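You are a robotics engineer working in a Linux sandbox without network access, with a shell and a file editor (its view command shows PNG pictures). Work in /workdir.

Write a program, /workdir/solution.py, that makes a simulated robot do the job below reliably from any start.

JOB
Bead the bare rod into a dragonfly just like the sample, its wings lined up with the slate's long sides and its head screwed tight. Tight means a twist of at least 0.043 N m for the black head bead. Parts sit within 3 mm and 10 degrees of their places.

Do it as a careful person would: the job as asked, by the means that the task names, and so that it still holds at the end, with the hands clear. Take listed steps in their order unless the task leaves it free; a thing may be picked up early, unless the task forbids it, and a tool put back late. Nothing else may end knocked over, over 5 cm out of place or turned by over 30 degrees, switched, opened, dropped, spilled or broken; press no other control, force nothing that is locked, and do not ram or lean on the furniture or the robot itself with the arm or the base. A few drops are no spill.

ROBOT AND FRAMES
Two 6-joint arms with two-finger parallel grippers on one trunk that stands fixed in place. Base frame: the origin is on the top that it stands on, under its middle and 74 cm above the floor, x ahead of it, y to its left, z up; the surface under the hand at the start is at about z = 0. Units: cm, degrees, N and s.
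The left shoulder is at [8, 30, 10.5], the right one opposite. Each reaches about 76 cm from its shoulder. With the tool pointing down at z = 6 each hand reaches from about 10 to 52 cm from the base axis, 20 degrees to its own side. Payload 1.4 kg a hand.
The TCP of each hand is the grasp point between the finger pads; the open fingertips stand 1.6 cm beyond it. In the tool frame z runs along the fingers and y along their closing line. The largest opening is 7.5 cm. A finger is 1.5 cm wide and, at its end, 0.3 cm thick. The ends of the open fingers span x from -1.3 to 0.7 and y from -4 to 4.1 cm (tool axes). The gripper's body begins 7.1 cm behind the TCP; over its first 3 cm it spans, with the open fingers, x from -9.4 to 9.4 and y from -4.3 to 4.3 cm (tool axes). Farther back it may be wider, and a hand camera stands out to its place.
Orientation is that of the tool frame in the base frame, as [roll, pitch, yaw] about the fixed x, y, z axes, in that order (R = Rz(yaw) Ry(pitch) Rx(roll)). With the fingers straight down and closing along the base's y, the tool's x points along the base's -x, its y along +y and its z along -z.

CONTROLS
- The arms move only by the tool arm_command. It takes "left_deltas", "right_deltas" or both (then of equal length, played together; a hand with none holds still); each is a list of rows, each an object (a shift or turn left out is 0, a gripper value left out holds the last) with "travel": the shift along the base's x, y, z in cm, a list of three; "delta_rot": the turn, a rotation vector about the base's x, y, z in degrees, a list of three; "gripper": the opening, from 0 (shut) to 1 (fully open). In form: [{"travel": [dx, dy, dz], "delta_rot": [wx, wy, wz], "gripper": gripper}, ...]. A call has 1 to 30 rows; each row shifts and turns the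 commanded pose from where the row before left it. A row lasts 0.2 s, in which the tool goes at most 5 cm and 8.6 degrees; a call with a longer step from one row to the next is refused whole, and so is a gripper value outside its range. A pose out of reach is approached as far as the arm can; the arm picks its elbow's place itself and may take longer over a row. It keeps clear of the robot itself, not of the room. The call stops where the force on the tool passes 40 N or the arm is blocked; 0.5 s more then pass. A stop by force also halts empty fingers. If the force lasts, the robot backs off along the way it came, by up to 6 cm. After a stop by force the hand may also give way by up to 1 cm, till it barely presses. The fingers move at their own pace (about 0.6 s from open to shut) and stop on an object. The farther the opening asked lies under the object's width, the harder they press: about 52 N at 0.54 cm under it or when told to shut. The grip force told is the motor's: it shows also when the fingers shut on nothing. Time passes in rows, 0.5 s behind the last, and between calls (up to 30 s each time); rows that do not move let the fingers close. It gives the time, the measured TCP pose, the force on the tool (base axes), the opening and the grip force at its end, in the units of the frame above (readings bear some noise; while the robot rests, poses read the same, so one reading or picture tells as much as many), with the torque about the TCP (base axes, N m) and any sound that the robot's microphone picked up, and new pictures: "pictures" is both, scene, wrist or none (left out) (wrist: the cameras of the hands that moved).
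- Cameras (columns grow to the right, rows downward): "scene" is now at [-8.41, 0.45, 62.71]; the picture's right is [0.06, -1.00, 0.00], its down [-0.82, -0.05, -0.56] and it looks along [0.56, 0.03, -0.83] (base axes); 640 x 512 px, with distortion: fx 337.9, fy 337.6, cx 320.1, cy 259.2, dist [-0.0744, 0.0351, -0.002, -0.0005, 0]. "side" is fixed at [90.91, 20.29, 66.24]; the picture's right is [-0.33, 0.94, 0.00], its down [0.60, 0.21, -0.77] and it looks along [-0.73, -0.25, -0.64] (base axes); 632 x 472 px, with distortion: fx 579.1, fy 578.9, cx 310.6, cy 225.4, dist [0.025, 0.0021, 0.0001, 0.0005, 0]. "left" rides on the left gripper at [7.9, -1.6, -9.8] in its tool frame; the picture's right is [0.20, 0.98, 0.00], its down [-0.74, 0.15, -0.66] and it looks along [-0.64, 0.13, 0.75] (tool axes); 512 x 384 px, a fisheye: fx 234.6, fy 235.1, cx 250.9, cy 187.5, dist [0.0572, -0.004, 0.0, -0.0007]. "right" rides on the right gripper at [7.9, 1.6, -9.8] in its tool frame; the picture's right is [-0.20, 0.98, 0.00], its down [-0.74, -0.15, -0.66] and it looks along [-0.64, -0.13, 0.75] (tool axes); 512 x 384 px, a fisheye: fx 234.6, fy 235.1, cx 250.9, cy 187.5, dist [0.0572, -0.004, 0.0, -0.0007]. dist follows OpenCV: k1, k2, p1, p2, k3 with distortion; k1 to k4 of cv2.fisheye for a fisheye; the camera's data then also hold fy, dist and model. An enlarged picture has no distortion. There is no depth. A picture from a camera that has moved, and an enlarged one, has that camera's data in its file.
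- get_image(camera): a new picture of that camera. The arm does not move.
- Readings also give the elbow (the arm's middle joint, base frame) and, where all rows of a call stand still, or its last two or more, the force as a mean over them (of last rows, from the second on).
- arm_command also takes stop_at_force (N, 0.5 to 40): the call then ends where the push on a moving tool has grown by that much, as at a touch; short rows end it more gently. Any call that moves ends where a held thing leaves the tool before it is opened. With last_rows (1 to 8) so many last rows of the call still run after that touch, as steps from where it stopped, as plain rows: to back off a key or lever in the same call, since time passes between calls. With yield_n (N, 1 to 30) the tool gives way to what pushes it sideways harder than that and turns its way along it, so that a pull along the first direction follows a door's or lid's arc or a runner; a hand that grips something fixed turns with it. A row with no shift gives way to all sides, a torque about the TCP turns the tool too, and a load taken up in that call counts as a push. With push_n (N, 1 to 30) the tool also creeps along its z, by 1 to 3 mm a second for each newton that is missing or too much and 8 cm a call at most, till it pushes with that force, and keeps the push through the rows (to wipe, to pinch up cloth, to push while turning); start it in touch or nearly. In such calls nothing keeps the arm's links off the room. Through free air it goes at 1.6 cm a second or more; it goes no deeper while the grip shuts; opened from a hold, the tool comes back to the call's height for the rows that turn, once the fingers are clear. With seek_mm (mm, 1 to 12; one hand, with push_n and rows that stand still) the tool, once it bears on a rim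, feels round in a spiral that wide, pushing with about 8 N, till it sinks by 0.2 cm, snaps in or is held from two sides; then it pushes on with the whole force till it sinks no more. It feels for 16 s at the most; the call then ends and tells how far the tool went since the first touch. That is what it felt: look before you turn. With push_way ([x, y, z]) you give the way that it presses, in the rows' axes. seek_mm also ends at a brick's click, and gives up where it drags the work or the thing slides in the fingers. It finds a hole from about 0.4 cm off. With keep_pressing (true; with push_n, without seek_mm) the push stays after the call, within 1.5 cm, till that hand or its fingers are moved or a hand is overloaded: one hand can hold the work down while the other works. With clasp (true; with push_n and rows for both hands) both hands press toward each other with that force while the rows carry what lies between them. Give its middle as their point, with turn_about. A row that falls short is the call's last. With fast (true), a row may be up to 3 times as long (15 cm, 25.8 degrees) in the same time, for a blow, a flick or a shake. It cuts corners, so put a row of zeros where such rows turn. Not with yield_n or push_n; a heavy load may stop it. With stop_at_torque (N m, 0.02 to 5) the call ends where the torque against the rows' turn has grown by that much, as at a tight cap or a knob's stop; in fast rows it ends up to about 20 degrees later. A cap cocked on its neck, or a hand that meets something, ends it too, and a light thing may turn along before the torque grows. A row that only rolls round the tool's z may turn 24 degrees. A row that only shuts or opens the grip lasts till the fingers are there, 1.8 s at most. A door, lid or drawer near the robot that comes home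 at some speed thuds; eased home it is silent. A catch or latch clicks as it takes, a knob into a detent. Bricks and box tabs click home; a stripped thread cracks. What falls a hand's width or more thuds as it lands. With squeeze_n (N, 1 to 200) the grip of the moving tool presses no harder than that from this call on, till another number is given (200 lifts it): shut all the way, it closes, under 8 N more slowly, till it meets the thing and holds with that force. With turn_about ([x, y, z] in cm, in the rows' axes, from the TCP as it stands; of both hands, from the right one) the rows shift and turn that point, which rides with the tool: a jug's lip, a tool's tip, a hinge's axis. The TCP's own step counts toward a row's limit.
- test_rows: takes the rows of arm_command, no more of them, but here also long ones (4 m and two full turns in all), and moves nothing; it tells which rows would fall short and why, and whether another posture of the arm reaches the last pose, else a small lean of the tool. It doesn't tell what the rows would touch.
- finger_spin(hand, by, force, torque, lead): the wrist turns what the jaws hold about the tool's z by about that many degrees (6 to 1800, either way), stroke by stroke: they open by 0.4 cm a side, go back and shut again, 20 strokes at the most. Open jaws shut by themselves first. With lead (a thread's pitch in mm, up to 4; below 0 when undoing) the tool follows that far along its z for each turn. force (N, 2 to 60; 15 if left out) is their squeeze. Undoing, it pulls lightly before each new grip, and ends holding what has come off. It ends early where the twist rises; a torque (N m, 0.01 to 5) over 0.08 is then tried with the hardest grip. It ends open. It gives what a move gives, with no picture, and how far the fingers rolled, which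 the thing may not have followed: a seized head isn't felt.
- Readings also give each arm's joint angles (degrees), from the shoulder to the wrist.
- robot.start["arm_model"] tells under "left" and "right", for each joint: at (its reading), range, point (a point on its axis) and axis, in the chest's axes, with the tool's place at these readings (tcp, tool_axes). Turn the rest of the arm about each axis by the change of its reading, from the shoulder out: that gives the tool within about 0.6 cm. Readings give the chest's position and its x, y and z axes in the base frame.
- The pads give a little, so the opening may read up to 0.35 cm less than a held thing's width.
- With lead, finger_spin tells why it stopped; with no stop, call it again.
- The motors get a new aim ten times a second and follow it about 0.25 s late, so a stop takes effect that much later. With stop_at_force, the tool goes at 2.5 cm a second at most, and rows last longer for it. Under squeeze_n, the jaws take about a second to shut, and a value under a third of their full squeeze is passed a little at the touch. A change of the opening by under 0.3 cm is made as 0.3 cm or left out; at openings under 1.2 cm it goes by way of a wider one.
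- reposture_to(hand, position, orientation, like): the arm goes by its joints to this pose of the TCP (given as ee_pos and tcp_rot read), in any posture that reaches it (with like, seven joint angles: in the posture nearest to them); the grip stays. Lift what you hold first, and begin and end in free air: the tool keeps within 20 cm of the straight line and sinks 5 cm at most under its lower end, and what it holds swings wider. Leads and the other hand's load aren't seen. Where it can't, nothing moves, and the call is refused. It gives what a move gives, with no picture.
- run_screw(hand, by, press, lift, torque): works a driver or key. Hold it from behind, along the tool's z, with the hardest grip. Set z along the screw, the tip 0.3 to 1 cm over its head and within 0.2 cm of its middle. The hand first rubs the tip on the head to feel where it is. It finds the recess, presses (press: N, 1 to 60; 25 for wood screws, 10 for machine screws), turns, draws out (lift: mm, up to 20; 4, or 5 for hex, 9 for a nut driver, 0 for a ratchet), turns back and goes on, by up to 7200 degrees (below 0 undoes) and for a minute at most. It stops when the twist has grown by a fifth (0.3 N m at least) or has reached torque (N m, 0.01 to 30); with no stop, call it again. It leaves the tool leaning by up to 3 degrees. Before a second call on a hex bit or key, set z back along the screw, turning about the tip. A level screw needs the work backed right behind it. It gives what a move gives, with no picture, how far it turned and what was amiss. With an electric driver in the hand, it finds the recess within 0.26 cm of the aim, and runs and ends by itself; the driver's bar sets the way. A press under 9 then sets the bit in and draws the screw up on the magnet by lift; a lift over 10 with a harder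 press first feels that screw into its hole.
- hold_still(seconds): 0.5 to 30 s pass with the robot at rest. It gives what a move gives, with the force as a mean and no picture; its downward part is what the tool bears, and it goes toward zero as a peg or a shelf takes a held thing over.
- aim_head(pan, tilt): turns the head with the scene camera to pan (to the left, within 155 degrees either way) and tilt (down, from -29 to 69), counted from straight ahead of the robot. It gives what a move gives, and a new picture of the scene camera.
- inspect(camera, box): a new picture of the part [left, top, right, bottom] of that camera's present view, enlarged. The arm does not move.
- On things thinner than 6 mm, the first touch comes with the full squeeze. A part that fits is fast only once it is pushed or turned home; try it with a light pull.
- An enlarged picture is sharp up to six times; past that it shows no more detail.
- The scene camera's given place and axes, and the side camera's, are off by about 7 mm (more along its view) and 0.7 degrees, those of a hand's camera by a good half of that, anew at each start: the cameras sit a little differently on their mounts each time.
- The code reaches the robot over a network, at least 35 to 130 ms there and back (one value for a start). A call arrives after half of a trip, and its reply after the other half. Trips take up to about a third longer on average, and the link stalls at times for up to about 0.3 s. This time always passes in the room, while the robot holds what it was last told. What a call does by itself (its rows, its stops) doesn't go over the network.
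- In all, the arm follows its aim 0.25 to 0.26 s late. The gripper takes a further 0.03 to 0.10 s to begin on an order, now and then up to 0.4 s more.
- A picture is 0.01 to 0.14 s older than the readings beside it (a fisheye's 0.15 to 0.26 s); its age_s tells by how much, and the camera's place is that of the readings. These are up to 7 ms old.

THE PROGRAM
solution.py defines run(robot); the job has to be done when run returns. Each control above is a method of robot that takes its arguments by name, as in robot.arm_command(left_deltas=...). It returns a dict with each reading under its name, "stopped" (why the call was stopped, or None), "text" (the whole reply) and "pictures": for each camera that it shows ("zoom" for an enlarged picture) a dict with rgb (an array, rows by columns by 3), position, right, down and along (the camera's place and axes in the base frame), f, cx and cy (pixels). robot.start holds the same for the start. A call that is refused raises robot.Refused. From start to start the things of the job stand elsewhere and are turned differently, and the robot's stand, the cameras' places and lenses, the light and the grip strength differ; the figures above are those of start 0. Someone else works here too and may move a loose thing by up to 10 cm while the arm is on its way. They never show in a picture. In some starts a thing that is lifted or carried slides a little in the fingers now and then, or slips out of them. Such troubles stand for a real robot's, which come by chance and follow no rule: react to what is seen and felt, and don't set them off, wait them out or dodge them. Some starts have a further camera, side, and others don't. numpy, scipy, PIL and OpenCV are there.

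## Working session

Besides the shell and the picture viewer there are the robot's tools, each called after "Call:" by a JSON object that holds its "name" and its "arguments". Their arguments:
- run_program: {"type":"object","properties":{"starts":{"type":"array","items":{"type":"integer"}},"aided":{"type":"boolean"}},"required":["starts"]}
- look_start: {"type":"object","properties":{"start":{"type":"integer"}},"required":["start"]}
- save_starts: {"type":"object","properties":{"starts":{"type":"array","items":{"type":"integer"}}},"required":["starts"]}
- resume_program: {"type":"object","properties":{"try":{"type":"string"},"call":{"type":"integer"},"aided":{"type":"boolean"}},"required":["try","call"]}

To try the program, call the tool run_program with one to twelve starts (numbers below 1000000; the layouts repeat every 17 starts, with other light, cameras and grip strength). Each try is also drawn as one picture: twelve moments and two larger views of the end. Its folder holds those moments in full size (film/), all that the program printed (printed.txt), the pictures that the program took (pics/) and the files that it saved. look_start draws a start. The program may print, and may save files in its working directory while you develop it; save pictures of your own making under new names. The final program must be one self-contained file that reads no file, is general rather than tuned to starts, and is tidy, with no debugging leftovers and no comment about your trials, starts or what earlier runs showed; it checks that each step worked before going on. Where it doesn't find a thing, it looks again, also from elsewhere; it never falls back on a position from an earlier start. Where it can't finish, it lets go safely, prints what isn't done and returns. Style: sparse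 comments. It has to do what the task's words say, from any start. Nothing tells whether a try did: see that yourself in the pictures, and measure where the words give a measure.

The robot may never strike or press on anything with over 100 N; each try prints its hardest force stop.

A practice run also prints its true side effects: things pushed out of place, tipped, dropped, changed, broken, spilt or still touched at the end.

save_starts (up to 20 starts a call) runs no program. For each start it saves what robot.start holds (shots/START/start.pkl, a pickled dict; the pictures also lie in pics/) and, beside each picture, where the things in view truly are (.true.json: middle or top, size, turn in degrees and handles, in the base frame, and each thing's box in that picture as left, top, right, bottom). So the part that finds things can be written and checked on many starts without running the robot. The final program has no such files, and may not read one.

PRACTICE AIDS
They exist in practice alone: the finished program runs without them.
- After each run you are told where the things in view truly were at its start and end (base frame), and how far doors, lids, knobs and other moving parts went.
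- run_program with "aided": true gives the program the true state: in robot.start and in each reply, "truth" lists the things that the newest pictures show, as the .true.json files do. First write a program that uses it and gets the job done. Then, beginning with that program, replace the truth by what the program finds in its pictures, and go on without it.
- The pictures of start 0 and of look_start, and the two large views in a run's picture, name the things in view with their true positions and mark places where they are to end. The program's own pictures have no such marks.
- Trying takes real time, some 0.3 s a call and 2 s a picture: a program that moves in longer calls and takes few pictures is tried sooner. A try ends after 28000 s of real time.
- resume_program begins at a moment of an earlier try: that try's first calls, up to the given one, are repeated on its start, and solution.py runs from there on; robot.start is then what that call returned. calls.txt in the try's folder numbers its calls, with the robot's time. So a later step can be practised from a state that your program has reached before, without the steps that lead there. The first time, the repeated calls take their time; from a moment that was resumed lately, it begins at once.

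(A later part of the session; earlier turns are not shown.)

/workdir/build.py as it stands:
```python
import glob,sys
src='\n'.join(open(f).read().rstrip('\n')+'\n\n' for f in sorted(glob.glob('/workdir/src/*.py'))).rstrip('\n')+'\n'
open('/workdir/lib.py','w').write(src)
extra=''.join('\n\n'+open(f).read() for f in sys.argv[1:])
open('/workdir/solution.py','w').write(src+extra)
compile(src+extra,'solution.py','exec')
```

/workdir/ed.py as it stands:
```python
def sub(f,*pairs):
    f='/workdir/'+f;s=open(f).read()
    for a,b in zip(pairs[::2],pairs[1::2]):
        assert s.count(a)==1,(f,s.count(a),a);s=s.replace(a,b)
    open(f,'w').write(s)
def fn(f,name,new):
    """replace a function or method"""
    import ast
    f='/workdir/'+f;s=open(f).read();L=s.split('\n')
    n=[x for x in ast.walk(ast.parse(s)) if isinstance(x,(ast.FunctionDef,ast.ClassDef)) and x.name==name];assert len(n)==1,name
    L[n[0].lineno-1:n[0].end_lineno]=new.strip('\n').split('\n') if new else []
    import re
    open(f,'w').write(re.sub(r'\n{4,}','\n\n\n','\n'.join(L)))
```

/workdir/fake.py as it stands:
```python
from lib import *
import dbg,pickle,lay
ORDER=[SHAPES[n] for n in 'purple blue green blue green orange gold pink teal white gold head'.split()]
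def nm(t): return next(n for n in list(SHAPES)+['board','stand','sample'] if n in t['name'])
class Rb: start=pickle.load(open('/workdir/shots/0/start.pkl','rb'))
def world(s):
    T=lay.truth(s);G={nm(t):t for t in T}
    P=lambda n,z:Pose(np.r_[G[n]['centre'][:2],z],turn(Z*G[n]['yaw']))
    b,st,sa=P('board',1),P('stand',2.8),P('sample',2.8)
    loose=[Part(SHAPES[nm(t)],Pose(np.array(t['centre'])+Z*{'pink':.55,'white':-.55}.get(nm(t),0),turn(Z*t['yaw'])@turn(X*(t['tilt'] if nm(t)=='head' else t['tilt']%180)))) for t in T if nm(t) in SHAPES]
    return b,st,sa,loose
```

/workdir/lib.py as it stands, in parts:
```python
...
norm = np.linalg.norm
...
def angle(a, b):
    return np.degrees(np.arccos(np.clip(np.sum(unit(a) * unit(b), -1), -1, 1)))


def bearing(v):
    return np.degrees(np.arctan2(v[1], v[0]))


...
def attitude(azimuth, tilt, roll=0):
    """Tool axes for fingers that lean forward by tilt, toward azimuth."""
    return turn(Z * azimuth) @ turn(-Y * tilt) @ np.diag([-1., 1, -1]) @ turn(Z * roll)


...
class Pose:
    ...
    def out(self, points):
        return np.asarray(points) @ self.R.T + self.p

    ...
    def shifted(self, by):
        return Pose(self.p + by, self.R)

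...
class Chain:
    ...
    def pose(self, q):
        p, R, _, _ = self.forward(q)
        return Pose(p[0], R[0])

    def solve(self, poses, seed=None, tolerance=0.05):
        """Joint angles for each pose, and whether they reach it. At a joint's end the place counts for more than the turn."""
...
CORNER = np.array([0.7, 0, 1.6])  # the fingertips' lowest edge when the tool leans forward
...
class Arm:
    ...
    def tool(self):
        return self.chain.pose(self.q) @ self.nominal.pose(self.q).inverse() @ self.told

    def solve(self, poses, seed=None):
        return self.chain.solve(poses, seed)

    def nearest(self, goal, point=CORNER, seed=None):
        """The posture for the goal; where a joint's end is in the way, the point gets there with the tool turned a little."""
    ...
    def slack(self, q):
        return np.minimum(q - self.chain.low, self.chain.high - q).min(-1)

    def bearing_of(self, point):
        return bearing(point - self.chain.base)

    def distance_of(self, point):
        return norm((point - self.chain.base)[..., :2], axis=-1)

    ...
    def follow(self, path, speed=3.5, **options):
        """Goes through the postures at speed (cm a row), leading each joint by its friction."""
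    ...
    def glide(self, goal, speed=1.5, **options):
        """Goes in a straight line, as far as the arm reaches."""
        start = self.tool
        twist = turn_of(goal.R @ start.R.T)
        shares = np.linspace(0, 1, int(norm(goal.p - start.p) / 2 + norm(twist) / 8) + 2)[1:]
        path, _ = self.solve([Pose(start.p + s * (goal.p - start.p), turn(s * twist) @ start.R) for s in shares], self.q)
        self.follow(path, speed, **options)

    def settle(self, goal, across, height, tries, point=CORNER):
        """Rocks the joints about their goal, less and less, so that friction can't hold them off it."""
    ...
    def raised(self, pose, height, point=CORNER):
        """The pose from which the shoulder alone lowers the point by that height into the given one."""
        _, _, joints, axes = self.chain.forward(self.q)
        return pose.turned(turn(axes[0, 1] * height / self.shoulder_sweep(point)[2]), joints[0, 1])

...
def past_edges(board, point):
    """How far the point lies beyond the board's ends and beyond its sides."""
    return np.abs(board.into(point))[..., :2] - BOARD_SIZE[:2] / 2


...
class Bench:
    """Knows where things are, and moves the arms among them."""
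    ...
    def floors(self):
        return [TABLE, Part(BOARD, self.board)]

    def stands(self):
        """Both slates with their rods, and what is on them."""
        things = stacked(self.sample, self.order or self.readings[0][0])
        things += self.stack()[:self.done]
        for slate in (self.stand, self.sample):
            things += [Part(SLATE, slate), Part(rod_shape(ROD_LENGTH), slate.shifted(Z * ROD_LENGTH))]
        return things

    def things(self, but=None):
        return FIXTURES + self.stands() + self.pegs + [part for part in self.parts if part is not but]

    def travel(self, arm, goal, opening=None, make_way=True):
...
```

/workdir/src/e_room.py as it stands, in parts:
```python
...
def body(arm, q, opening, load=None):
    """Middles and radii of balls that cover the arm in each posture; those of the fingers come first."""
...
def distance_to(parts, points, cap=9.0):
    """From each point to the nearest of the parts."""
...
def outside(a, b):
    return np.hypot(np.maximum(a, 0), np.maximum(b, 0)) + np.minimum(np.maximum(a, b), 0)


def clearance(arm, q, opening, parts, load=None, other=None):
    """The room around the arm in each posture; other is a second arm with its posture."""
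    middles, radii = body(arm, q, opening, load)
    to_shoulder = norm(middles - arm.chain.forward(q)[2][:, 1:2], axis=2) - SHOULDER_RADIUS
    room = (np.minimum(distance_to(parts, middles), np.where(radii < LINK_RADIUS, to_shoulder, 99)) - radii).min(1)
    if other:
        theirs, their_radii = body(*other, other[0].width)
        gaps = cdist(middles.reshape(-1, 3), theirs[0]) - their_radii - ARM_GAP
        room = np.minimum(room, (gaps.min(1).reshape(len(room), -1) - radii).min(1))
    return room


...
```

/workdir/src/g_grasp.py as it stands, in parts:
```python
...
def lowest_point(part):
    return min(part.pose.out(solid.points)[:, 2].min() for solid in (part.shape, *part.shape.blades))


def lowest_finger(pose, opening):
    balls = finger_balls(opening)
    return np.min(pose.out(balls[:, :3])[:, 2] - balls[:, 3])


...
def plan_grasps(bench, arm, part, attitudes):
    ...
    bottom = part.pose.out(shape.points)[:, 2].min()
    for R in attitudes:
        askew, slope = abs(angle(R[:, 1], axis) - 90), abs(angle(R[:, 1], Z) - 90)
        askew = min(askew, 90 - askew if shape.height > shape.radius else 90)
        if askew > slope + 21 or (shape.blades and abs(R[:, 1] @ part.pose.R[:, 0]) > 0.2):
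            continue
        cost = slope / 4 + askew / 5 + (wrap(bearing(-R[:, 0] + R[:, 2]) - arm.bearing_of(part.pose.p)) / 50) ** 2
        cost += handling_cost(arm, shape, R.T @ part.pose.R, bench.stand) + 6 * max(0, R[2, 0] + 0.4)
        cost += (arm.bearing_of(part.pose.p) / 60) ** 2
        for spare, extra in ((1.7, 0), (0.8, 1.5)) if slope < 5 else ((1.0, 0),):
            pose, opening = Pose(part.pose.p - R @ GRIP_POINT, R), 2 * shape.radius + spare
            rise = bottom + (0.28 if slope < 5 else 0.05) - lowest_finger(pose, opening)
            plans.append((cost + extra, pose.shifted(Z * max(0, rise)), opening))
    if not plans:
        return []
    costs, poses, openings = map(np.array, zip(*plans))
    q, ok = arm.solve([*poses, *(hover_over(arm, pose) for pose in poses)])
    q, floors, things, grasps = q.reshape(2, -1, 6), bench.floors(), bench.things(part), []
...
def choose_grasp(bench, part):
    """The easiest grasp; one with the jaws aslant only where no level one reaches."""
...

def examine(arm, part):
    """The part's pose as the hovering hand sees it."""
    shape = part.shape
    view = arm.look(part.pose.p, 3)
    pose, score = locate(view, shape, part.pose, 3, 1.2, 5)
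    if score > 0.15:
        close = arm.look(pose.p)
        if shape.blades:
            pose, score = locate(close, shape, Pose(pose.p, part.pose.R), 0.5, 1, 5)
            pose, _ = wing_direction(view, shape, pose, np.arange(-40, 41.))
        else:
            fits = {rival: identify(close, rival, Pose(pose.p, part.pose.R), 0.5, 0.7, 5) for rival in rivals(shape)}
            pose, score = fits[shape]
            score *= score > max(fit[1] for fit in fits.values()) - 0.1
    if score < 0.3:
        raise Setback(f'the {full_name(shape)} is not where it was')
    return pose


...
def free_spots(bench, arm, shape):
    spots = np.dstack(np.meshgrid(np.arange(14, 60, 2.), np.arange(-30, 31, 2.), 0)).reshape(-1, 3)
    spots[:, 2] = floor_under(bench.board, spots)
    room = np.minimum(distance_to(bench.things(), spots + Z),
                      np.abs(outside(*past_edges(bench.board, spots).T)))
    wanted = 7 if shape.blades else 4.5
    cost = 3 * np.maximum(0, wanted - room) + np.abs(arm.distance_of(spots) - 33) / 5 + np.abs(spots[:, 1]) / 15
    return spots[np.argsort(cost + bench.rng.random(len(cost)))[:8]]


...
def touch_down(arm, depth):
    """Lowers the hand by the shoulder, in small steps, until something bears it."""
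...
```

```bash
cd /workdir && cat src/b_vision.py
```

```text
# ---------------------------------------------------------------- the things, and how to see them


@dataclass(eq=False)
class Shape:
    """A convex solid about its middle. Its colour is a hue with a spread, 'dark', 'pale', 'beaded' or 'cool'."""
    name: str
    points: np.ndarray
    colour: object
    blades: tuple = ()

    def __post_init__(self):
        self.radius, self.height = self.points[:, 0].max(), np.ptp(self.points[:, 2])
        self.whole = self  # of wings, the shape whose silhouette takes in the blades as well as the hub


def lathe(profile):
    radii, heights = np.array(profile).T
    rings = np.exp(2j * np.pi * np.arange(48) / 48) * radii[:, None]
    return np.c_[rings.real.ravel(), rings.imag.ravel(), np.repeat(heights, 48)]


def block(size):
    return (np.array(list(np.ndindex(2, 2, 2))) - 0.5) * size


def barrel(name, diameter, height, colour):
    r, h = diameter / 2, height / 2
    half = [(0.975 * r, 0.45 * h), (0.91 * r, 0.81 * h), (0.84 * r, 0.94 * h), (0.72 * r, h)]
    return Shape(name, lathe([(r, 0)] + half + [(a, -b) for a, b in half]), colour)


def wing_pair(name, colour, blade_colour, spans, tops, bottoms):
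    blade = np.array([(x, y, z) for edge in (tops, bottoms) for x, z in zip(spans, edge) for y in (-0.08, 0.08)])
    hub = barrel(name, 1.5, 1.2, colour)
    hub.blades = tuple(Shape('blade', blade * [side, 1, 1], colour) for side in (1, -1))
    hub.whole = Shape(name, hub.points, blade_colour, hub.blades)
    return hub


def rod_shape(length):
    """The rod's free length, below its tip."""
    return Shape('rod', lathe([(0.2, -length), (0.2, -0.18), (0.07, 0)]), (43, 11))


SHAPES = {s.name: s for s in (
    barrel('purple', 1.3, 1.6, (284, 29)), barrel('blue', 1.5, 1.4, (227, 17)), barrel('green', 1.5, 1.4, (115, 26)),
    barrel('orange', 1.7, 1.4, (23, 9)), barrel('gold', 1.8, 1.0, (44, 9)), barrel('teal', 2.2, 1.6, (171, 24)),
    barrel('red', 1.5, 1.4, (2, 9)), barrel('yellow', 1.5, 1.4, (44, 9)),
    wing_pair('pink', (341, 19), (339, 18), (0.75, 1.8, 2.6, 3.4, 4.1, 4.75, 5.2, 5.35),
              (0.12, 0.27, 0.34, 0.31, 0.15, -0.16, -0.6, -0.9), (-0.17, -0.85, -1.3, -1.58, -1.68, -1.6, -1.38, -1.15)),
    wing_pair('white', 'pale', 'beaded', (0.75, 1.75, 2.65, 3.6, 4.5, 5.3, 5.9, 6.35, 6.55),
              (0.13, 0.66, 1.08, 1.39, 1.57, 1.58, 1.44, 1.2, 1), (-0.17, -0.32, -0.42, -0.42, -0.31, -0.07, 0.22, 0.55, 0.8)),
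    Shape('head', lathe([(0.62, -1), (0.96, -0.78), (1.08, -0.3), (1.1, 0.05), (1.06, 0.4), (0.86, 0.83), (0.3, 1.02)]),
          'dark'))}
HEAD = SHAPES['head']
BELT_DOTS, BELT_RADIUS, BELT_HEIGHT = 22, 1.11, 0.05
BOARD_SIZE, SLATE_SIZE = np.array([62, 29, 1.0]), np.array([11, 8, 1.25])
SLATE_TOP, ROD_LENGTH, THREAD_LENGTH = 2.8, 15.2, 0.6
FELT = Shape('felt', block([60.4, 27.4, 0]), 'cool')
SLATE = Shape('slate', block(SLATE_SIZE) - Z * SLATE_SIZE / 2, 'cool')
BOARD = Shape('board', block(BOARD_SIZE) - Z * BOARD_SIZE / 2, None)
PIN, POST = barrel('pin', 0.4, 0.6, None), barrel('post', 1.5, 1.9, None)
PEDESTAL = Shape('pedestal', lathe([(0.7, -0.69), (0.7, 0.69)]), (29, 12))  # of a post, what shows under the wings


def axes_along(axis):
    return turn_between(Z, axis + 1e-9 * X)


class View:
    """A picture with its camera: pose.R holds the right, down and forward axes."""

    def __init__(self, picture, pose=None):
        self.rgb = np.asarray(picture['rgb'], np.float32) / 255
        self.pose = pose or camera_pose(picture)
        self.f = np.array([picture['f'], picture.get('fy', picture['f'])])
        self.centre = np.array([picture['cx'], picture['cy']], float)
        self.model, self.dist = picture.get('model'), picture.get('dist')
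        self.size = np.array(self.rgb.shape[1::-1])
        smooth = cv2.GaussianBlur(self.rgb, (0, 0), 0.9)
        self.hsv = cv2.cvtColor(smooth, cv2.COLOR_RGB2HSV)
        self.lab = cv2.cvtColor(smooth, cv2.COLOR_RGB2Lab) * np.float32([0.7, 1, 1])
        self.likenesses = {}

    def pixels(self, points):
        local = self.pose.into(points)
        flat, k = local[..., :2] / np.maximum(local[..., 2:], 1e-3), self.dist
        r = norm(flat, axis=-1, keepdims=True) + 1e-9
        if self.model == 'fisheye':
            a = np.arctan(r)
            flat = flat / r * a * np.polyval([*k[::-1], 1], a * a)
        elif self.model:
            flat = flat * np.polyval([k[4], k[1], k[0], 1], np.minimum(r * r, 2))
        return flat * self.f + self.centre

    def on_level(self, pixels, z):
        """Where the rays through pixels of an enlarged picture reach the height z."""
        flat = (np.asarray(pixels) - self.centre) / self.f
        rays = flat @ self.pose.R.T[:2] + self.pose.R[:, 2]
        return self.pose.p + rays * (z - self.pose.p[2]) / rays[..., 2:]

    def around(self, point, reach):
        """The part of an enlarged picture within reach of a point."""
        half = reach * self.scale_at(point)
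        low = np.clip(self.pixels(point) - half, 0, self.size - 8).astype(int)
        cx, cy = self.centre - low
        rgb = self.rgb[low[1]:low[1] + int(2 * half), low[0]:low[0] + int(2 * half)]
        return View({'rgb': rgb * 255, 'f': self.f[0], 'cx': cx, 'cy': cy}, self.pose)

    def scale_at(self, point):
        return self.f[0] / self.pose.into(point)[2]

    def likeness(self, shape):
        """How well each pixel fits the shape's colour, from 0 to 1."""
        if shape.colour not in self.likenesses:
            hue, saturation, value = self.hsv.transpose(2, 0, 1)
            if shape.colour == 'dark':
                fit = np.clip(1.4 - value / 0.45, 0, 1) * np.clip(1.5 - saturation * value / 0.12, 0, 1)
            elif shape.colour == 'pale':
                fit = np.clip(1.2 - saturation / 0.4, 0, 1) * np.clip(value / 0.15 - 1, 0, 1)
            elif shape.colour == 'beaded':
                disc, shade = cv2.getStructuringElement(cv2.MORPH_ELLIPSE, (11, 11)), np.log(value + 0.1)
                grain = cv2.morphologyEx(shade, cv2.MORPH_CLOSE, disc) - cv2.morphologyEx(shade, cv2.MORPH_OPEN, disc)
                fit = np.clip(cv2.morphologyEx(grain, cv2.MORPH_CLOSE, disc) / 0.3, 0, 1) * np.clip(2 - saturation / 0.2, 0, 1)
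            elif shape.colour == 'cool':
                fit = cv2.blur(np.log((self.rgb[..., 2] + 0.05) / (self.rgb[..., 0] + 0.05)), (3, 3))
            else:
                fit = saturation * np.exp(-0.5 * np.square((wrap(hue - shape.colour[0]) / shape.colour[1]) ** 2))
                fit *= np.clip(saturation * value / 0.03 - 0.4, 0, 1)
            self.likenesses[shape.colour] = fit.astype(np.float32)
        return self.likenesses[shape.colour]


def camera_pose(picture):
    axes = np.array([picture[k] for k in ('right', 'down', 'along')]).T
    return Pose(np.array(picture['position'], float), turn(turn_of(axes)))


def sample(image, pixels):
    pixels = np.asarray(pixels, np.float32)
    return cv2.remap(image, pixels[..., 0], pixels[..., 1], cv2.INTER_LINEAR, borderMode=cv2.BORDER_REPLICATE)


def rim(view, solid, pose, count):
    """Points on a convex solid's silhouette, with their outward normals in the picture."""
    points = pose.out(solid.points)
    pixels = view.pixels(points)
    hull = cv2.convexHull(pixels.astype(np.float32), returnPoints=False)[:, 0]
    hull = np.r_[hull, hull[0]]
    sides = np.diff(pixels[hull], axis=0)
    lengths = norm(sides, axis=1)
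    if solid.name == 'rod':
        low = solid.points[hull, 2] < -0.3
        lengths = lengths * np.where(low[1:] & low[:-1], 0, np.where(low[1:] | low[:-1], 1, 1 + 1.5 * solid.height))
    ends = np.r_[0, np.cumsum(lengths + 1e-9)]
    where = np.interp((np.arange(count) + 0.5) / count * ends[-1], ends, np.arange(len(hull)))
    i, share = where.astype(int), where[:, None] % 1
    return points[hull[i]] * (1 - share) + points[hull[i + 1]] * share, unit(sides[i, ::-1] * [1, -1])


def outline(view, shape, pose, hidden=None, count=72):
    """The part of the shape's silhouette that is in sight."""
    rims = [rim(view, solid, pose, count) for solid in (shape, *shape.blades * (shape.whole is shape))]
    spots, normals = map(np.vstack, zip(*rims))
    pixels = view.pixels(spots)
    seen = np.all((pixels > 2) & (pixels < view.size - 3), axis=1)
    if len(rims) > 1:
        beyond = pixels @ normals.T - np.sum(pixels * normals, 1)
        seen &= beyond.reshape(len(spots), len(rims), count).max(2).min(1) > -0.5
    if hidden:
        seen &= ~hidden(spots - pose.p)
    return (spots[seen], normals[seen]) if seen.sum() > 12 else (spots, normals)


def screen(view, solids, pose, origin):
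    """Tells which points, given from the origin, are in line with the solids."""
    rims = [rim(view, solid, pose, 48) for solid in solids]

    def hidden(offsets):
        pixels = view.pixels(origin + offsets)
        beyond = [(pixels @ normals.T - np.sum(view.pixels(spots) * normals, 1)).max(1) for spots, normals in rims]
        return np.min(beyond, 0) < 0.08 * view.scale_at(pose.p)

    return hidden


def strength(gradient):
    return gradient / (gradient + 1.5)


def search(view, shape, guess, reach, hidden=None, depths=(1,), pitches=(0,), count=2):
    """The best few places for the shape within reach of the guess, across the line of sight."""
    shrink = min(1, 22 / view.scale_at(guess.p) * (2 if shape.name == 'rod' else 1))
    lab, colour = (cv2.resize(a, None, fx=shrink, fy=shrink, interpolation=cv2.INTER_AREA)
                   for a in (view.lab, view.likeness(shape)))
    lab = cv2.GaussianBlur(lab, (0, 0), 0.7)
    gx, gy = cv2.Sobel(lab, -1, 1, 0) / 8, cv2.Sobel(lab, -1, 0, 1) / 8
    slopes = [norm(gx * float(np.cos(a)) + gy * float(np.sin(a)), axis=2) for a in np.arange(8) * np.pi / 8]
    edges = [strength(np.maximum(slopes[k] - slopes[k - 4], 0)) for k in range(8)]
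    half = int(reach * view.scale_at(guess.p) * shrink) + 2
    grid = np.dstack(np.meshgrid(*[np.arange(-half, half + 1, dtype=np.float32)] * 2))

    def window(image, pixel):
        shift = np.float32([[1, 0, pixel[0] - half], [0, 1, pixel[1] - half]])
        return cv2.warpAffine(image, shift, grid.shape[:2], flags=cv2.INTER_LINEAR | cv2.WARP_INVERSE_MAP)

    poses = [Pose(view.pose.p + (guess.p - view.pose.p) * depth, guess.R @ turn(Y * pitch))
             for depth in depths for pitch in pitches]
    scores = []
    for pose in poses:
        spots, normals = outline(view, shape, pose, hidden, 48)
        pixels = (view.pixels(spots) + 0.5) * shrink - 0.5
        total = sum(window(edges[round(bearing(n) / 22.5) % 8], p) + window(colour, p - 2 * n)
                    - 0.7 * window(colour, p + 2 * n) for p, n in zip(pixels, normals))
        scores.append(total / len(spots) - 0.12 * (norm(grid, axis=2) / half) ** 2)
    scores, found = np.array(scores), []
    for _ in range(count):
        k, row, column = np.unravel_index(scores.argmax(), scores.shape)
        offset = grid[row, column]
        found.append(poses[k].shifted(view.pose.R[:, :2] @ offset / shrink / view.scale_at(poses[k].p)))
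        scores[:, norm(grid - offset, axis=2) < 5] = -9
    return found


def find_edges(view, shape, pixels, normals, span):
    """For each silhouette pixel: how far out the likeliest edge lies, and how clear it is."""
    steps = np.arange(-span - 3, span + 3.1, 0.5)
    line = pixels[:, None] + normals[:, None] * steps[:, None]
    side = normals[:, None, ::-1] * [1.5, -1.5]
    lab, colour = (sum(sample(a, line + k * side) for k in (-1, 0, 1)) / 3 for a in (view.lab, view.likeness(shape)))
    slope = norm(lab[:, 7:-5] - lab[:, 5:-7], axis=2)
    fall = colour[:, :-12] - colour[:, 12:]
    gate = np.clip(0.6 + 2 * fall, 0.1, 1) if shape.colour in ('dark', 'pale', 'beaded') else np.clip(0.12 + 3 * fall, 0.02, 1)
    steps = steps[6:-6]
    best = (np.sqrt(slope) * gate * np.exp(-0.4 * (steps / span) ** 2)).argmax(1)
    rows = np.arange(len(best))
    return steps[best], strength(slope[rows, best]) * gate[rows, best] * (np.abs(steps[best]) < span)


def refine(view, shape, start, prior, depth_spread, lean_spread, hidden=None, slack=0.06):
    """Fits the silhouette to the picture's edges. Gives the pose and the share of it that they confirm."""
    sight = unit(prior.p - view.pose.p)
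    pull = np.zeros((4, 6))
    pull[0, :3], pull[1:, 3:] = sight / depth_spread, (prior.R / np.radians(lean_spread)).T
    pose, rough = start, max(2.0, round(slack * view.scale_at(start.p)))
    for span in (1.5 * rough, rough, rough, 3, 2.5, 2.5):
        spots, normals = outline(view, shape, pose, hidden)
        pixels = view.pixels(spots)
        gaps, clarity = find_edges(view, shape, pixels, normals, span)
        by_shift = np.stack([np.sum((view.pixels(spots + 0.01 * e) - pixels) * normals, 1) for e in (X, Y, Z)], 1) * 100
        J = np.hstack([by_shift, np.cross(spots - pose.p, by_shift)])
        astray = pull @ np.r_[prior.p - pose.p, np.radians(turn_of(prior.R @ pose.R.T))]
        step = np.zeros(6)
        for width in (span, span / 2, span / 3):
            weight = 0.6 * np.sqrt(clarity) / (1 + ((gaps - J @ step) / width) ** 2)
            step = np.linalg.lstsq(np.vstack([J * weight[:, None], pull]), np.r_[gaps * weight, astray], rcond=None)[0]
        pose = Pose(pose.p + step[:3], turn(np.degrees(step[3:])) @ pose.R)
    return pose, np.mean(clarity * np.exp(-((gaps - J @ step) / 1.6) ** 2))


def tint(view, shape, pose, hidden=None):
    """The mean colour likeness inside the silhouette."""
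    spots, normals = outline(view, shape, pose, hidden)
    inward = normals[:, None] * np.array([[0.2], [0.4], [0.6]]) * min(shape.radius, 0.6) * view.scale_at(pose.p)
    return float(sample(view.likeness(shape), view.pixels(spots)[:, None] - inward).mean())


def on_belt(angles, heights=0):
    ring = BELT_RADIUS * np.exp(1j * np.radians(angles))
    return np.stack(np.broadcast_arrays(ring.real, ring.imag, BELT_HEIGHT + heights), -1)


def fit_belt(view, start, prior, depth_spread, lean_spread):
    """The head's pose from its belt of gold dots, with a dot on its x axis, and the number of dots that fit."""
    pitch, pose, sight = 360 / BELT_DOTS, start, unit(start.p - view.pose.p)
    for _ in range(2):
        angles = bearing(pose.into(view.pose.p)) + np.arange(-68, 68.1, 0.5)
        heights = np.arange(-0.45, 0.45, 0.01)
        pixels = view.pixels(pose.out(on_belt(angles, heights[:, None])))
        strip = sample(view.lab[..., 2], pixels)
        peaks = cv2.GaussianBlur(strip, (0, 0), 6, sigmaY=8) - cv2.GaussianBlur(strip, (0, 0), 16, sigmaY=8)
        tops = (peaks == cv2.dilate(peaks, np.ones((181, 41)))) & (peaks > max(0.5, 0.25 * peaks.max()))
        tops[:, :18] = tops[:, -18:] = False
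        rows, columns = np.nonzero(tops)
        if len(rows) < 4:
            return start, 0
        beat = np.exp(2j * np.pi * angles[columns] / pitch - ((angles[columns] - angles.mean()) / 30) ** 2)
        phase = np.angle(beat.sum()) / 2 / np.pi * pitch
        dots = on_belt(np.round((angles[columns] - phase) / pitch) * pitch)
        base, scale = pose @ Pose(0 * Z, turn(Z * phase)), view.scale_at(pose.p)

        def moved(x):
            return Pose(base.p + x[:3], turn(x[3:]) @ base.R)

        def misfit(x):
            trial = moved(x)
            return np.r_[(view.pixels(trial.out(dots)) - pixels[rows, columns]).ravel() / scale / 0.012,
                         np.cross(trial.p - start.p, sight) / 0.04, (trial.p - prior.p) @ sight / depth_spread,
                         np.cross(trial.R[:, 2], prior.R[:, 2]) / np.radians(lean_spread)]

        fit = least_squares(misfit, np.zeros(6), loss='cauchy', f_scale=2, x_scale=[1, 1, 1, 50, 50, 50])
        pose, count = moved(fit.x), int(np.sum(norm(fit.fun[:2 * len(dots)].reshape(-1, 2), axis=1) < 3))
    return (pose, count) if count >= 4 else (start, 0)


def locate(view, shape, guess, reach, depth_spread, lean_spread, hidden=None):
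    """The shape's pose near the guess, and a score from 0 to 1."""
    span = depth_spread / norm(guess.p - view.pose.p)
    depths = 1 + 0.05 * np.arange(-round(span / 0.035), round(span / 0.035) + 1) if shape.name != 'rod' else (1,)
    pitches = np.linspace(-1.5, 1.5, 7) * np.max(lean_spread) if shape.blades and shape.whole is shape else (0,)
    fits = []
    for start in search(view, shape, guess, reach, hidden, depths, pitches):
        pose, score = refine(view, shape, start, guess, depth_spread, lean_spread, hidden)
        score *= min(1, tint(view, shape, pose, hidden) / 0.3)
        if shape is HEAD and view.scale_at(pose.p) > 40:
            pose, dots = fit_belt(view, pose, guess, depth_spread, lean_spread)
            score += 0.04 * dots
        fits.append((pose, score))
    return max(fits, key=lambda fit: fit[1])


def hole_contrast(view, shape, pose):
    """How much darker the middle of the end that faces the camera is than the ring around it."""
    eye = unit(pose.into(view.pose.p))
    end = np.sign(eye[2]) * shape.height / 2
    inner, outer = (sample(view.hsv[..., 2], view.pixels(pose.out(lathe([(r, end)])))[None]) for r in (0.1, 0.45))
    return (1 - np.median(inner) / (np.median(outer) + 0.01)) * min(1, abs(eye[2]) / 0.35)


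def orient_head(view, pose):
    """The belt gives the head's axis, and the hole its lower end. Gives the pose and how clear the belt is."""
    near, eye, scale = view.around(pose.p, 1.8), unit(view.pose.p - pose.p), view.scale_at(pose.p)
    disc = cv2.getStructuringElement(cv2.MORPH_ELLIPSE, (int(0.5 * scale) | 1,) * 2)
    dots = cv2.GaussianBlur(cv2.morphologyEx(near.lab[..., 2], cv2.MORPH_TOPHAT, disc), (0, 0), 0.09 * scale)
    axes = np.array([np.sin(a) * heading(b) + np.cos(a) * Z for a in np.radians(np.arange(12, 91, 3)) for b in range(0, 360, 4)])
    axes, angles = axes @ axes_along(eye).T, np.radians(np.arange(-60, 61, 4))[:, None]
    fronts = unit(eye - axes * (axes @ eye)[:, None])
    arcs = pose.p + BELT_RADIUS * (fronts[:, None] * np.cos(angles) + np.cross(axes, fronts)[:, None] * np.sin(angles))
    scores = np.sqrt(sample(dots, near.pixels(arcs)) + 1e-3).mean(1) ** 2
    axis = axes[scores.argmax()]
    if axis @ eye < 0.3:
        axis = axis * np.sign(axis @ pose.R[:, 2] + 1e-9)
    elif pit_contrast(near, Pose(pose.p + axis, axes_along(axis))) > 0.45:
        axis = -axis
    return Pose(pose.p, axes_along(axis)), min(1, scores.max() / 6)


def pit_contrast(view, face):
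    """How much darker the darkest spot near the middle of a face is than all around it."""
    middles = np.dstack(np.meshgrid(*[np.linspace(-0.3, 0.3, 11)] * 2, 0)).reshape(-1, 1, 3)
    inner, outer = (sample(view.hsv[..., 2], view.pixels(face.out(middles + lathe([(r, 0)])))) for r in (0.08, 0.36))
    return np.max(1 - (inner.mean(1) + 0.01) / (np.percentile(outer, 15, axis=1) + 0.01))


def agreement(view, shape, pose):
    """How well edges and colours bear the silhouette out just where it is."""
    spots, normals = outline(view, shape, pose, count=48)
    pixels, step = view.pixels(spots)[None], max(1, view.scale_at(pose.p) / 25)

    def change(image, way):
        return sample(image, pixels + step * way)[0] - sample(image, pixels - step * way)[0]

    slope = norm(change(view.lab, normals), axis=1) - norm(change(view.lab, normals[:, ::-1] * [1, -1]), axis=1)
    return np.mean(strength(np.maximum(slope, 0) / 2) - change(view.likeness(shape), 2 * normals))


def wing_direction(view, shape, hub, yaws=np.arange(-90, 90, 1.5)):
    """The hub's pose, turned about its axis until the blades fit, and how well they do."""
    poses = [hub @ Pose(0 * Z, turn(Z * yaw)) for yaw in yaws]
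    scores = [np.mean([agreement(view, blade, pose) for blade in shape.blades]) for pose in poses]
    return poses[np.argmax(scores)], max(scores) - np.median(scores)


def locate_pale_hub(view, shape, guess, hidden):
    """A pale hub hardly stands out from the felt, so its post leads to it where it sits on one."""
    foot = Pose(guess.p - Z * (shape.height + PEDESTAL.height) / 2, np.eye(3))
    seen, score = locate(view, PEDESTAL, foot, 0.6, 0.15, 1, screen(view, (shape, *shape.blades), guess, foot.p))
    if score > 0.27:
        return guess.shifted(seen.p - foot.p), score
    return locate(view, shape, guess, 0.35, 0.03, 2, hidden)


def rivals(shape):
    return [other for other in SHAPES.values() if other.colour == shape.colour]


def identify(view, shape, expected, reach, depth_spread, lean_spread):
    """The pose of a loose bead that may stand, lean or lie, and its score."""
    if shape is HEAD:
        pose = search(view, shape, expected, reach, count=1)[0]
        for _ in range(2):
            pose, belt = orient_head(view, pose)
            pose, score = refine(view, shape, pose, Pose(expected.p, pose.R), depth_spread, 0.5)
        if view.scale_at(pose.p) > 40:
            pose, _ = fit_belt(view, pose, pose, depth_spread, 4)
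        return pose, (score + 0.4 * belt) * min(1, tint(view, shape, pose) / 0.3)
    axes = [Z] + [heading(a) for a in range(0, 180, 30)] + [unit(heading(a) + 1.3 * Z) for a in range(0, 360, 90)]
    fits = []
    for guess in [expected] + [Pose(expected.p, axes_along(axis)) for axis in axes if angle(axis, expected.R[:, 2]) > 10]:
        start = search(view, shape, guess, reach, count=1)[0]
        pose, score = refine(view, shape, start, guess, depth_spread, lean_spread if guess is expected else 10)
        score = (score + 0.4 * hole_contrast(view, shape, pose)) * min(1, tint(view, shape, pose) / 0.3)
        fits.append((pose, score + (0.12 if guess is expected else -0.08 * (0.3 < abs(pose.R[2, 2]) < 0.97))))
    return max(fits, key=lambda fit: fit[1])


def at_rest(pose):
    """The pose with its axis set exactly upright or level, where it nearly is."""
    axis = pose.R[:, 2]
    for exact in (Z, -Z, unit(axis * [1, 1, 0])):
        if angle(axis, exact) < 18:
            return pose.turned(turn_between(axis, exact), pose.p)
    return pose
```

```bash
cd /workdir && cat > t40.py <<'E'
from fake import *
B=Bench(Rb)
print(B.arms[0].chain.base,B.arms[0].chain.low,B.arms[0].chain.high, B.arms[0].chain.points)
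for s in (2,6,16):
    b,st,sa,L=world(s)
    print(s,'board',b.p,bearing(b.R[:,0]).round(),'corners',b.out([[31,14.5,0],[31,-14.5,0]]).round(1).tolist(),'stand',st.p,'sample',sa.p)
    for p in L:
        r=[round(a.distance_of(p.pose.p),1) for a in B.arms]
        if min(r)>57: print('   ',p.shape.name,p.pose.p,r,angle(p.pose.R[:,2],Z).round(),past_edges(b,p.pose.p).round(1))
E
python t40.py; ls shots/6/pics shots/2/pics
```

```text
[ 5.99 30.    6.41] [-145.  -85.   22.  -85.    5. -115.] [170. 115. 172.  85. 175. 115.] [[ 5.99 30.    6.41]
 [ 7.99 29.98 10.5 ]
 [19.23 29.86 34.39]
 [44.43 29.61 35.44]
 [48.29 29.57 27.99]
 [44.3  29.57 24.51]]
2 board [37.5  6.5  1. ] 0.0 corners [[68.5, 21.0, 1.0], [68.5, -8.0, 1.0]] stand [37.5  5.5  2.8] sample [54.  15.5  2.8]
    gold [71.3  4.5  0.5] [np.float64(70.1), np.float64(73.9)] 0.0 [  2.8 -12.5]
6 board [42.5  6.5  1. ] 0.0 corners [[73.5, 21.0, 1.0], [73.5, -8.0, 1.0]] stand [42.5  5.5  2.8] sample [59.  15.5  2.8]
    gold [ 63.  -10.8   0.5] [np.float64(70.1), np.float64(60.2)] 0.0 [-10.5   2.8]
    head [74.9  2.5  1. ] [np.float64(74.2), np.float64(76.2)] 0.0 [  1.4 -10.5]
16 board [40.   7.1  1. ] -3.0 corners [[71.7, 20.0, 1.0], [70.2, -9.0, 1.0]] stand [39.9  6.1  2.8] sample [56.9 15.3  2.8]
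    gold [69.1 -1.7  1.5] [np.float64(70.6), np.float64(69.2)] 0.0 [-1.5 -7.2]
    head [60.3 -8.   2. ] [np.float64(66.3), np.float64(58.6)] 0.0 [-9.9 -0.5]
shots/2/pics:
000_left.json
000_left.png
000_left.true.json
000_right.json
000_right.png
000_right.true.json
000_scene.json
000_scene.png
000_scene.true.json
000_side.json
000_side.png
000_side.true.json

shots/6/pics:
000_left.json
000_left.png
000_left.true.json
000_right.json
000_right.png
000_right.true.json
000_scene.json
000_scene.png
000_scene.true.json
000_side.json
000_side.png
000_side.true.json
```

```bash
cd /workdir && cat > /tmp/e2.py <<'E'
from ed import *
sub('src/g_grasp.py','''def examine(arm, part):''','''def remoteness(bench, places):
    """How far each place is from the nearest arm that has no stand in its way."""
    distances = []
    for arm in bench.arms:
        line = np.linspace(arm.chain.base, places + 6 * Z, 30)
        distances.append(arm.distance_of(places) + np.maximum(0, 7 - distance_to(bench.stands(), line).min(0)))
    return np.min(distances, 0)


def plan_nudge(bench, arm, part, R):
    """The best straight push with the edge of the shut fingers, along the tool's x: its cost and its poses."""
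    pose, steps = Pose(part.pose.p - R @ (CORNER + [part.shape.radius, 0, -1.5]), R), np.arange(-1.5, 13, 1.5)
    pose = pose.shifted(Z * (lowest_point(part) - lowest_finger(pose, 0)))
    poses, places = [pose.shifted(step * R[:, 0]) for step in steps], part.pose.p + np.outer(steps.clip(0), R[:, 0])
    q, ok = arm.solve(poses)
    middles, radii = body(arm, q, 0)
    ok &= np.all(distance_to(bench.floors(), middles) - radii > np.where(radii > 1.2, 0.7, -0.2), 1)
    ok &= (clearance(arm, q, 0, bench.things(part)) > 1.8) & (arm.slack(q) > 5)
    room = np.minimum(distance_to(bench.things(part), places), off_edge(bench.board, places))
    count = np.logical_and.accumulate(ok & (room >= min(room[0], part.shape.radius + 0.4))).sum()
    costs = np.maximum(62, remoteness(bench, places)) + steps / 20 + 2 / np.maximum(arm.slack(q), 1)
    last = min(range(3, count), key=costs.item, default=0)
    return costs[last] if last else np.inf, poses[:last + 1]


def choose_nudge(bench, part):
    plans = [(*plan_nudge(bench, arm, part, attitude(arm.bearing_of(part.pose.p) + swing, tilt, roll)), arm)
             for arm in bench.arms for roll in (90, -90) for swing in range(-36, 37, 4) for tilt in (50, 54, 58, 62)]
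    cost, poses, arm = min(plans, key=lambda plan: plan[0])
    return (arm, poses) if cost < remoteness(bench, part.pose.p) else None


def nudge(bench, part, arm, poses):
    """Slides a part that lies too far off for the jaws toward where a hand can take it."""
    bench.travel(arm, arm.nearest(poses[0].shifted(3.5 * Z)), 0)
    seen = examine(arm, part)
    poses = [pose.shifted(seen.p - part.pose.p) for pose in poses]
    arm.settle(arm.raised(poses[0], 2), 0.5, 0.8, 2)
    touch_down(arm, 3.5)
    drop = Z * (arm.tool.out(CORNER)[2] - poses[0].out(CORNER)[2] - 0.2)
    arm.follow(arm.solve([pose.shifted(drop) for pose in poses[1:]], arm.q)[0], 0.5)
    arm.glide(arm.raised(arm.tool.shifted(-arm.tool.R[:, 0]), 4))


def examine(arm, part):''',
'''    room = np.minimum(distance_to(bench.things(), spots + Z),
                      np.abs(outside(*past_edges(bench.board, spots).T)))
''','''    room = np.minimum(distance_to(bench.things(), spots + Z), off_edge(bench.board, spots))
''',
'''        cost += (arm.bearing_of(part.pose.p) / 60) ** 2
''','''        cost += (arm.bearing_of(part.pose.p) / 60) ** 2 + 12 * bool(shape.blades) * abs(R[:, 1] @ part.pose.R[:, 0])
''')
sub('src/e_room.py','''def clearance(arm,''','''def off_edge(board, points):
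    return np.abs(outside(*past_edges(board, points).T))


def clearance(arm,''')
E
PYTHONPATH=. python /tmp/e2.py; python build.py; cat > t41.py <<'E'
from fake import *
import time
B=Bench(Rb)
for s in (2,6,16):
    B.board,B.stand,B.sample,B.parts=world(s);B.order=ORDER
    p=max((p for p in B.parts if p.shape in ORDER),key=lambda p:min(a.distance_of(p.pose.p) for a in B.arms))
    for B.done in (0,6):
      p0=p.pose
      for k in range(4):
        g=choose_grasp(B,p);t0=time.time()
        print(s,B.done,p.pose.p.round(1),'rem',remoteness(B,p.pose.p).round(1),'grasp',g and (round(g.cost,1),g.arm.name,round(90-angle(g.pose.R[:,1],Z))))
        if g and g.cost<6:break
        c=choose_nudge(B,p)
        if not c:print('   none');break
        arm,P=c;q,ok=arm.solve(P)
        print('   ',arm.name,'way',bearing(P[0].R[:,0]).round(),'tilt',angle(P[0].R[:,2],-Z).round(),'len',norm(P[-1].p-P[1].p).round(1),q[0].round(),q[-1].round(),f'{time.time()-t0:.0f}s')
        p.pose=p.pose.shifted(P[-1].p-P[1].p)
      p.pose=p0
E
OMP_NUM_THREADS=1 python t41.py
```

```text
2 0 [71.3  4.5  0.5] rem 73.8 grasp (np.float64(27.9), 'left', -24)
   none
2 6 [71.3  4.5  0.5] rem 73.8 grasp (np.float64(27.9), 'left', -24)
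   none
6 0 [74.9  2.5  1. ] rem 76.2 grasp None
   none
6 6 [74.9  2.5  1. ] rem 76.2 grasp None
   none
16 0 [69.1 -1.7  1.5] rem 69.2 grasp (np.float64(14.2), 'right', -8)
   none
16 6 [69.1 -1.7  1.5] rem 69.2 grasp (np.float64(14.2), 'right', -8)
   none
```

```bash
cd /workdir && cat > t42.py <<'E'
from fake import *
B=Bench(Rb);np.set_printoptions(linewidth=200,suppress=True,precision=1)
for s,ai,roll,sw,tilt in((16,1,-90,-24,58),(2,0,-90,16,54),(2,0,-90,16,58),(2,0,90,20,54),(2,1,-90,-12,58)):
    B.board,B.stand,B.sample,B.parts=world(s);B.order=ORDER;bench=B
    part=max((p for p in B.parts if p.shape in ORDER),key=lambda p:min(a.distance_of(p.pose.p) for a in B.arms))
    arm=B.arms[ai];R=attitude(arm.bearing_of(part.pose.p)+sw,tilt,roll)
    pose, steps = Pose(part.pose.p - R @ (CORNER + [part.shape.radius, 0, -1.5]), R), np.arange(-1.5, 13, 1.5)
    pose = pose.shifted(Z * (lowest_point(part) - lowest_finger(pose, 0)))
    poses, places = [pose.shifted(step * R[:, 0]) for step in steps], part.pose.p + np.outer(steps.clip(0), R[:, 0])
    q, ok = arm.solve(poses)
    middles, radii = body(arm, q, 0);d=distance_to(bench.floors(), middles) - radii
    print(s,ai,R[:,0],ok*1,q[0],'\n fl',d[:,radii>1.2].min(1),d[:,radii<1.2].min(1),'\n cl',clearance(arm, q, 0, bench.things(part)),arm.slack(q),'\n room',distance_to(bench.things(part), places), off_edge(bench.board, places),'\n',remoteness(B,places))
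E
OMP_NUM_THREADS=1 python t42.py
```

```text
16 1 [ 0. -1. -0.] [0 0 1 1 1 1 1 1 1 1] [ 35.8  81.7  22.   19.8 117.7 -71.6] 
 fl [0.6 0.8 1.  1.  1.  1.  1.  1.  1.  1. ] [ 0.   0.  -0.  -0.  -0.  -0.  -0.  -0.   0.3  0.7] 
 cl [ 0.7  1.5  2.1  2.6  1.7  0.4 -0.7 -1.  -0.9 -1. ] [ 0.   0.   6.8 17.4 24.6 30.3 35.2 39.3 39.3 38.5] 
 room [9.  9.  8.9 8.3 7.9 7.7 7.8 8.1 8.7 9. ] [1.5 1.5 1.4 1.3 1.2 1.1 0.3 1.8 3.2 4.7] 
 [69.2 69.2 68.6 68.  67.5 66.9 66.5 66.  65.6 65.2]
2 0 [-0.1 -1.  -0. ] [1 1 1 1 1 1 1 1 1 0] [ 17.7  61.5  60.2   4.9 100.   97.3] 
 fl [0.6 0.6 0.6 0.6 0.6 0.6 0.6 0.6 0.6 0.3] [-0.  -0.  -0.  -0.  -0.  -0.  -0.  -0.  -0.  -0.1] 
 cl [-3.6 -3.3 -2.1 -0.8  0.1  0.9  1.8  2.8  2.1  1.2] [17.7 16.7 15.8 14.9 14.  13.1 12.2 11.3  3.9  0. ] 
 room [9. 9. 9. 9. 9. 9. 9. 9. 9. 9.] [2.8 2.8 2.7 2.5 2.4 2.2 2.1 2.  1.8 1.7] 
 [73.8 73.8 73.1 72.3 71.5 70.8 70.  69.3 68.7 68. ]
2 0 [-0.1 -1.  -0. ] [1 1 1 1 1 1 1 1 1 1] [ 17.8  60.4  65.9  -3.7 100.6  96.7] 
 fl [-0. -0. -0. -0. -0. -0. -0. -0. -0. -0.] [-0.  -0.  -0.  -0.1 -0.2 -0.2 -0.3 -0.3 -0.3 -0.3] 
 cl [-3.2 -3.4 -2.2 -1.   0.1  0.9  1.9  2.9  2.   1. ] [18.3 17.4 16.6 15.8 14.9 14.1 13.3 12.5 11.7 10.2] 
 room [9. 9. 9. 9. 9. 9. 9. 9. 9. 9.] [2.8 2.8 2.7 2.5 2.4 2.2 2.1 2.  1.8 1.7] 
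 [73.8 73.8 73.1 72.3 71.5 70.8 70.  69.3 68.7 68. ]
2 0 [ 0.  1. -0.] [0 0 0 1 1 1 1 1 1 1] [ 31.8  82.   22.   20.1 111.6 -74. ] 
 fl [0.  0.2 0.4 0.6 0.6 0.6 0.6 0.6 0.6 0.6] [-0.1 -0.1  0.  -0.  -0.  -0.  -0.  -0.  -0.  -0. ] 
 cl [ 0.3  1.   1.7  2.2  2.2  1.4  0.6 -0.  -1.3 -2.5] [ 0.   0.   0.   2.3 13.4 20.2 25.5 29.8 33.4 36.4] 
 room [9. 9. 9. 9. 9. 9. 9. 9. 9. 9.] [2.8 2.8 2.8 2.9 2.9 2.9 3.  3.  3.  3.1] 
 [73.8 73.8 74.4 75.  75.5 75.3 74.1 72.7 71.4 70.3]
2 1 [ 0.3 -1.  -0. ] [0 0 0 0 0 0 0 1 1 1] [ 36.2  85.2  22.    7.7 102.  -82.5] 
 fl [-1.  -0.8 -0.7 -0.5 -0.3 -0.2 -0.1 -0.  -0.  -0. ] [-0.6 -0.5 -0.4 -0.4 -0.3  0.   0.  -0.  -0.  -0. ] 
 cl [-1.5 -0.4  0.9  2.2  3.4  4.2  5.2  5.2  5.2  5.2] [ 0.   0.   0.   0.   0.   0.   0.   5.8 10.5 13.8] 
 room [9. 9. 9. 9. 9. 9. 9. 9. 9. 9.] [2.8 2.8 3.2 3.6 4.  4.4 4.8 5.3 5.7 6.1] 
 [73.8 73.8 73.6 73.3 73.1 72.9 72.7 72.5 72.4 72.3]
```

```bash
cd /workdir && cat > /tmp/e3.py <<'E'
from ed import *
fn('src/g_grasp.py','plan_nudge','''def plan_nudge(bench, arm, part, R, opening):
    """The best straight push with the edge of the lower finger, along the tool's x: its cost and its poses."""
    pose, steps = Pose(part.pose.p - R @ (CORNER + [part.shape.radius, 0, -1.5]), R), np.arange(-1.5, 13, 1.5)
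    pose = pose.shifted(R[:, 1] * np.sign(R[2, 1]) * opening / 2)
    pose = pose.shifted(Z * (lowest_point(part) - lowest_finger(pose, opening)))
    poses, places = [pose.shifted(step * R[:, 0]) for step in steps], part.pose.p + np.outer(steps.clip(0), R[:, 0])
    q, ok = arm.solve(poses)
    if not ok[:4].all():
        return np.inf, []
    middles, radii = body(arm, q, opening)
    ok &= np.all(distance_to(bench.floors(), middles) - radii > np.where(radii > 1.2, 0.7, -0.2), 1)
    ok &= (clearance(arm, q, opening, bench.things(part)) > 1.8) & (arm.slack(q) > 5)
    room = np.minimum(distance_to(bench.things(part), places), off_edge(bench.board, places))
    count = np.logical_and.accumulate(ok & (room >= min(room[0], part.shape.radius + 0.4))).sum()
    costs = np.maximum(62, remoteness(bench, places)) + steps / 20 + 2 / np.maximum(arm.slack(q), 1)
    last = min(range(3, count), key=costs.item, default=0)
    return costs[last] if last else np.inf, poses[:last + 1]
''')
fn('src/g_grasp.py','choose_nudge','''def choose_nudge(bench, part):
    plans = [(*plan_nudge(bench, arm, part, attitude(arm.bearing_of(part.pose.p) + swing, tilt, roll), opening), arm, opening)
             for arm in bench.arms for roll in (90, -90) for swing in range(-36, 37, 4) for tilt in (48, 54, 60, 66, 72) for opening in (0, 3, 7.5)]
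    cost, poses, arm, opening = min(plans, key=lambda plan: plan[0])
    print([(round(float(c),1),a.name[0],o,round(bearing(P[0].R[:,0])),round(angle(P[0].R[:,2],-Z)),len(P)) for c,P,a,o in sorted(plans,key=lambda p:p[0])[:8] if c<999])
    return (arm, poses) if cost < remoteness(bench, part.pose.p) else None
''')
E
PYTHONPATH=. python /tmp/e3.py; python build.py; OMP_NUM_THREADS=1 python t41.py
```

```text
2 0 [71.3  4.5  0.5] rem 73.8 grasp (np.float64(27.9), 'left', -24)
[]
   none
2 6 [71.3  4.5  0.5] rem 73.8 grasp (np.float64(27.9), 'left', -24)
[]
   none
6 0 [74.9  2.5  1. ] rem 76.2 grasp None
[]
   none
6 6 [74.9  2.5  1. ] rem 76.2 grasp None
[]
   none
16 0 [69.1 -1.7  1.5] rem 69.2 grasp (np.float64(14.2), 'right', -8)
[(64.2, 'r', 7.5, 130, 66, 9), (64.2, 'r', 7.5, 130, 72, 9), (64.6, 'r', 7.5, 126, 66, 9), (64.6, 'r', 7.5, 126, 72, 9), (64.7, 'r', 3, 122, 54, 10), (64.7, 'r', 7.5, 122, 60, 10), (64.7, 'r', 7.5, 122, 66, 10), (65.1, 'r', 7.5, 122, 72, 9)]
    right way 130.0 tilt 66.0 len 10.5 [13. 74. 36.  7. 66. 78.] [ 25.  58.  67. -10.  76.  84.] 21s
16 0 [62.3  6.3  1.5] rem 63.6 grasp (np.float64(0.3), 'left', 0)
16 6 [69.1 -1.7  1.5] rem 69.2 grasp (np.float64(14.2), 'right', -8)
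[(64.2, 'r', 7.5, 130, 66, 9), (64.2, 'r', 7.5, 130, 72, 9), (64.6, 'r', 7.5, 126, 66, 9), (64.6, 'r', 7.5, 126, 72, 9), (64.7, 'r', 3, 122, 54, 10), (64.7, 'r', 7.5, 122, 60, 10), (64.7, 'r', 7.5, 122, 66, 10), (65.1, 'r', 7.5, 122, 72, 9)]
    right way 130.0 tilt 66.0 len 10.5 [13. 74. 36.  7. 66. 78.] [ 25.  58.  67. -10.  76.  84.] 23s
16 6 [62.3  6.3  1.5] rem 63.6 grasp (np.float64(0.3), 'left', 0)
```

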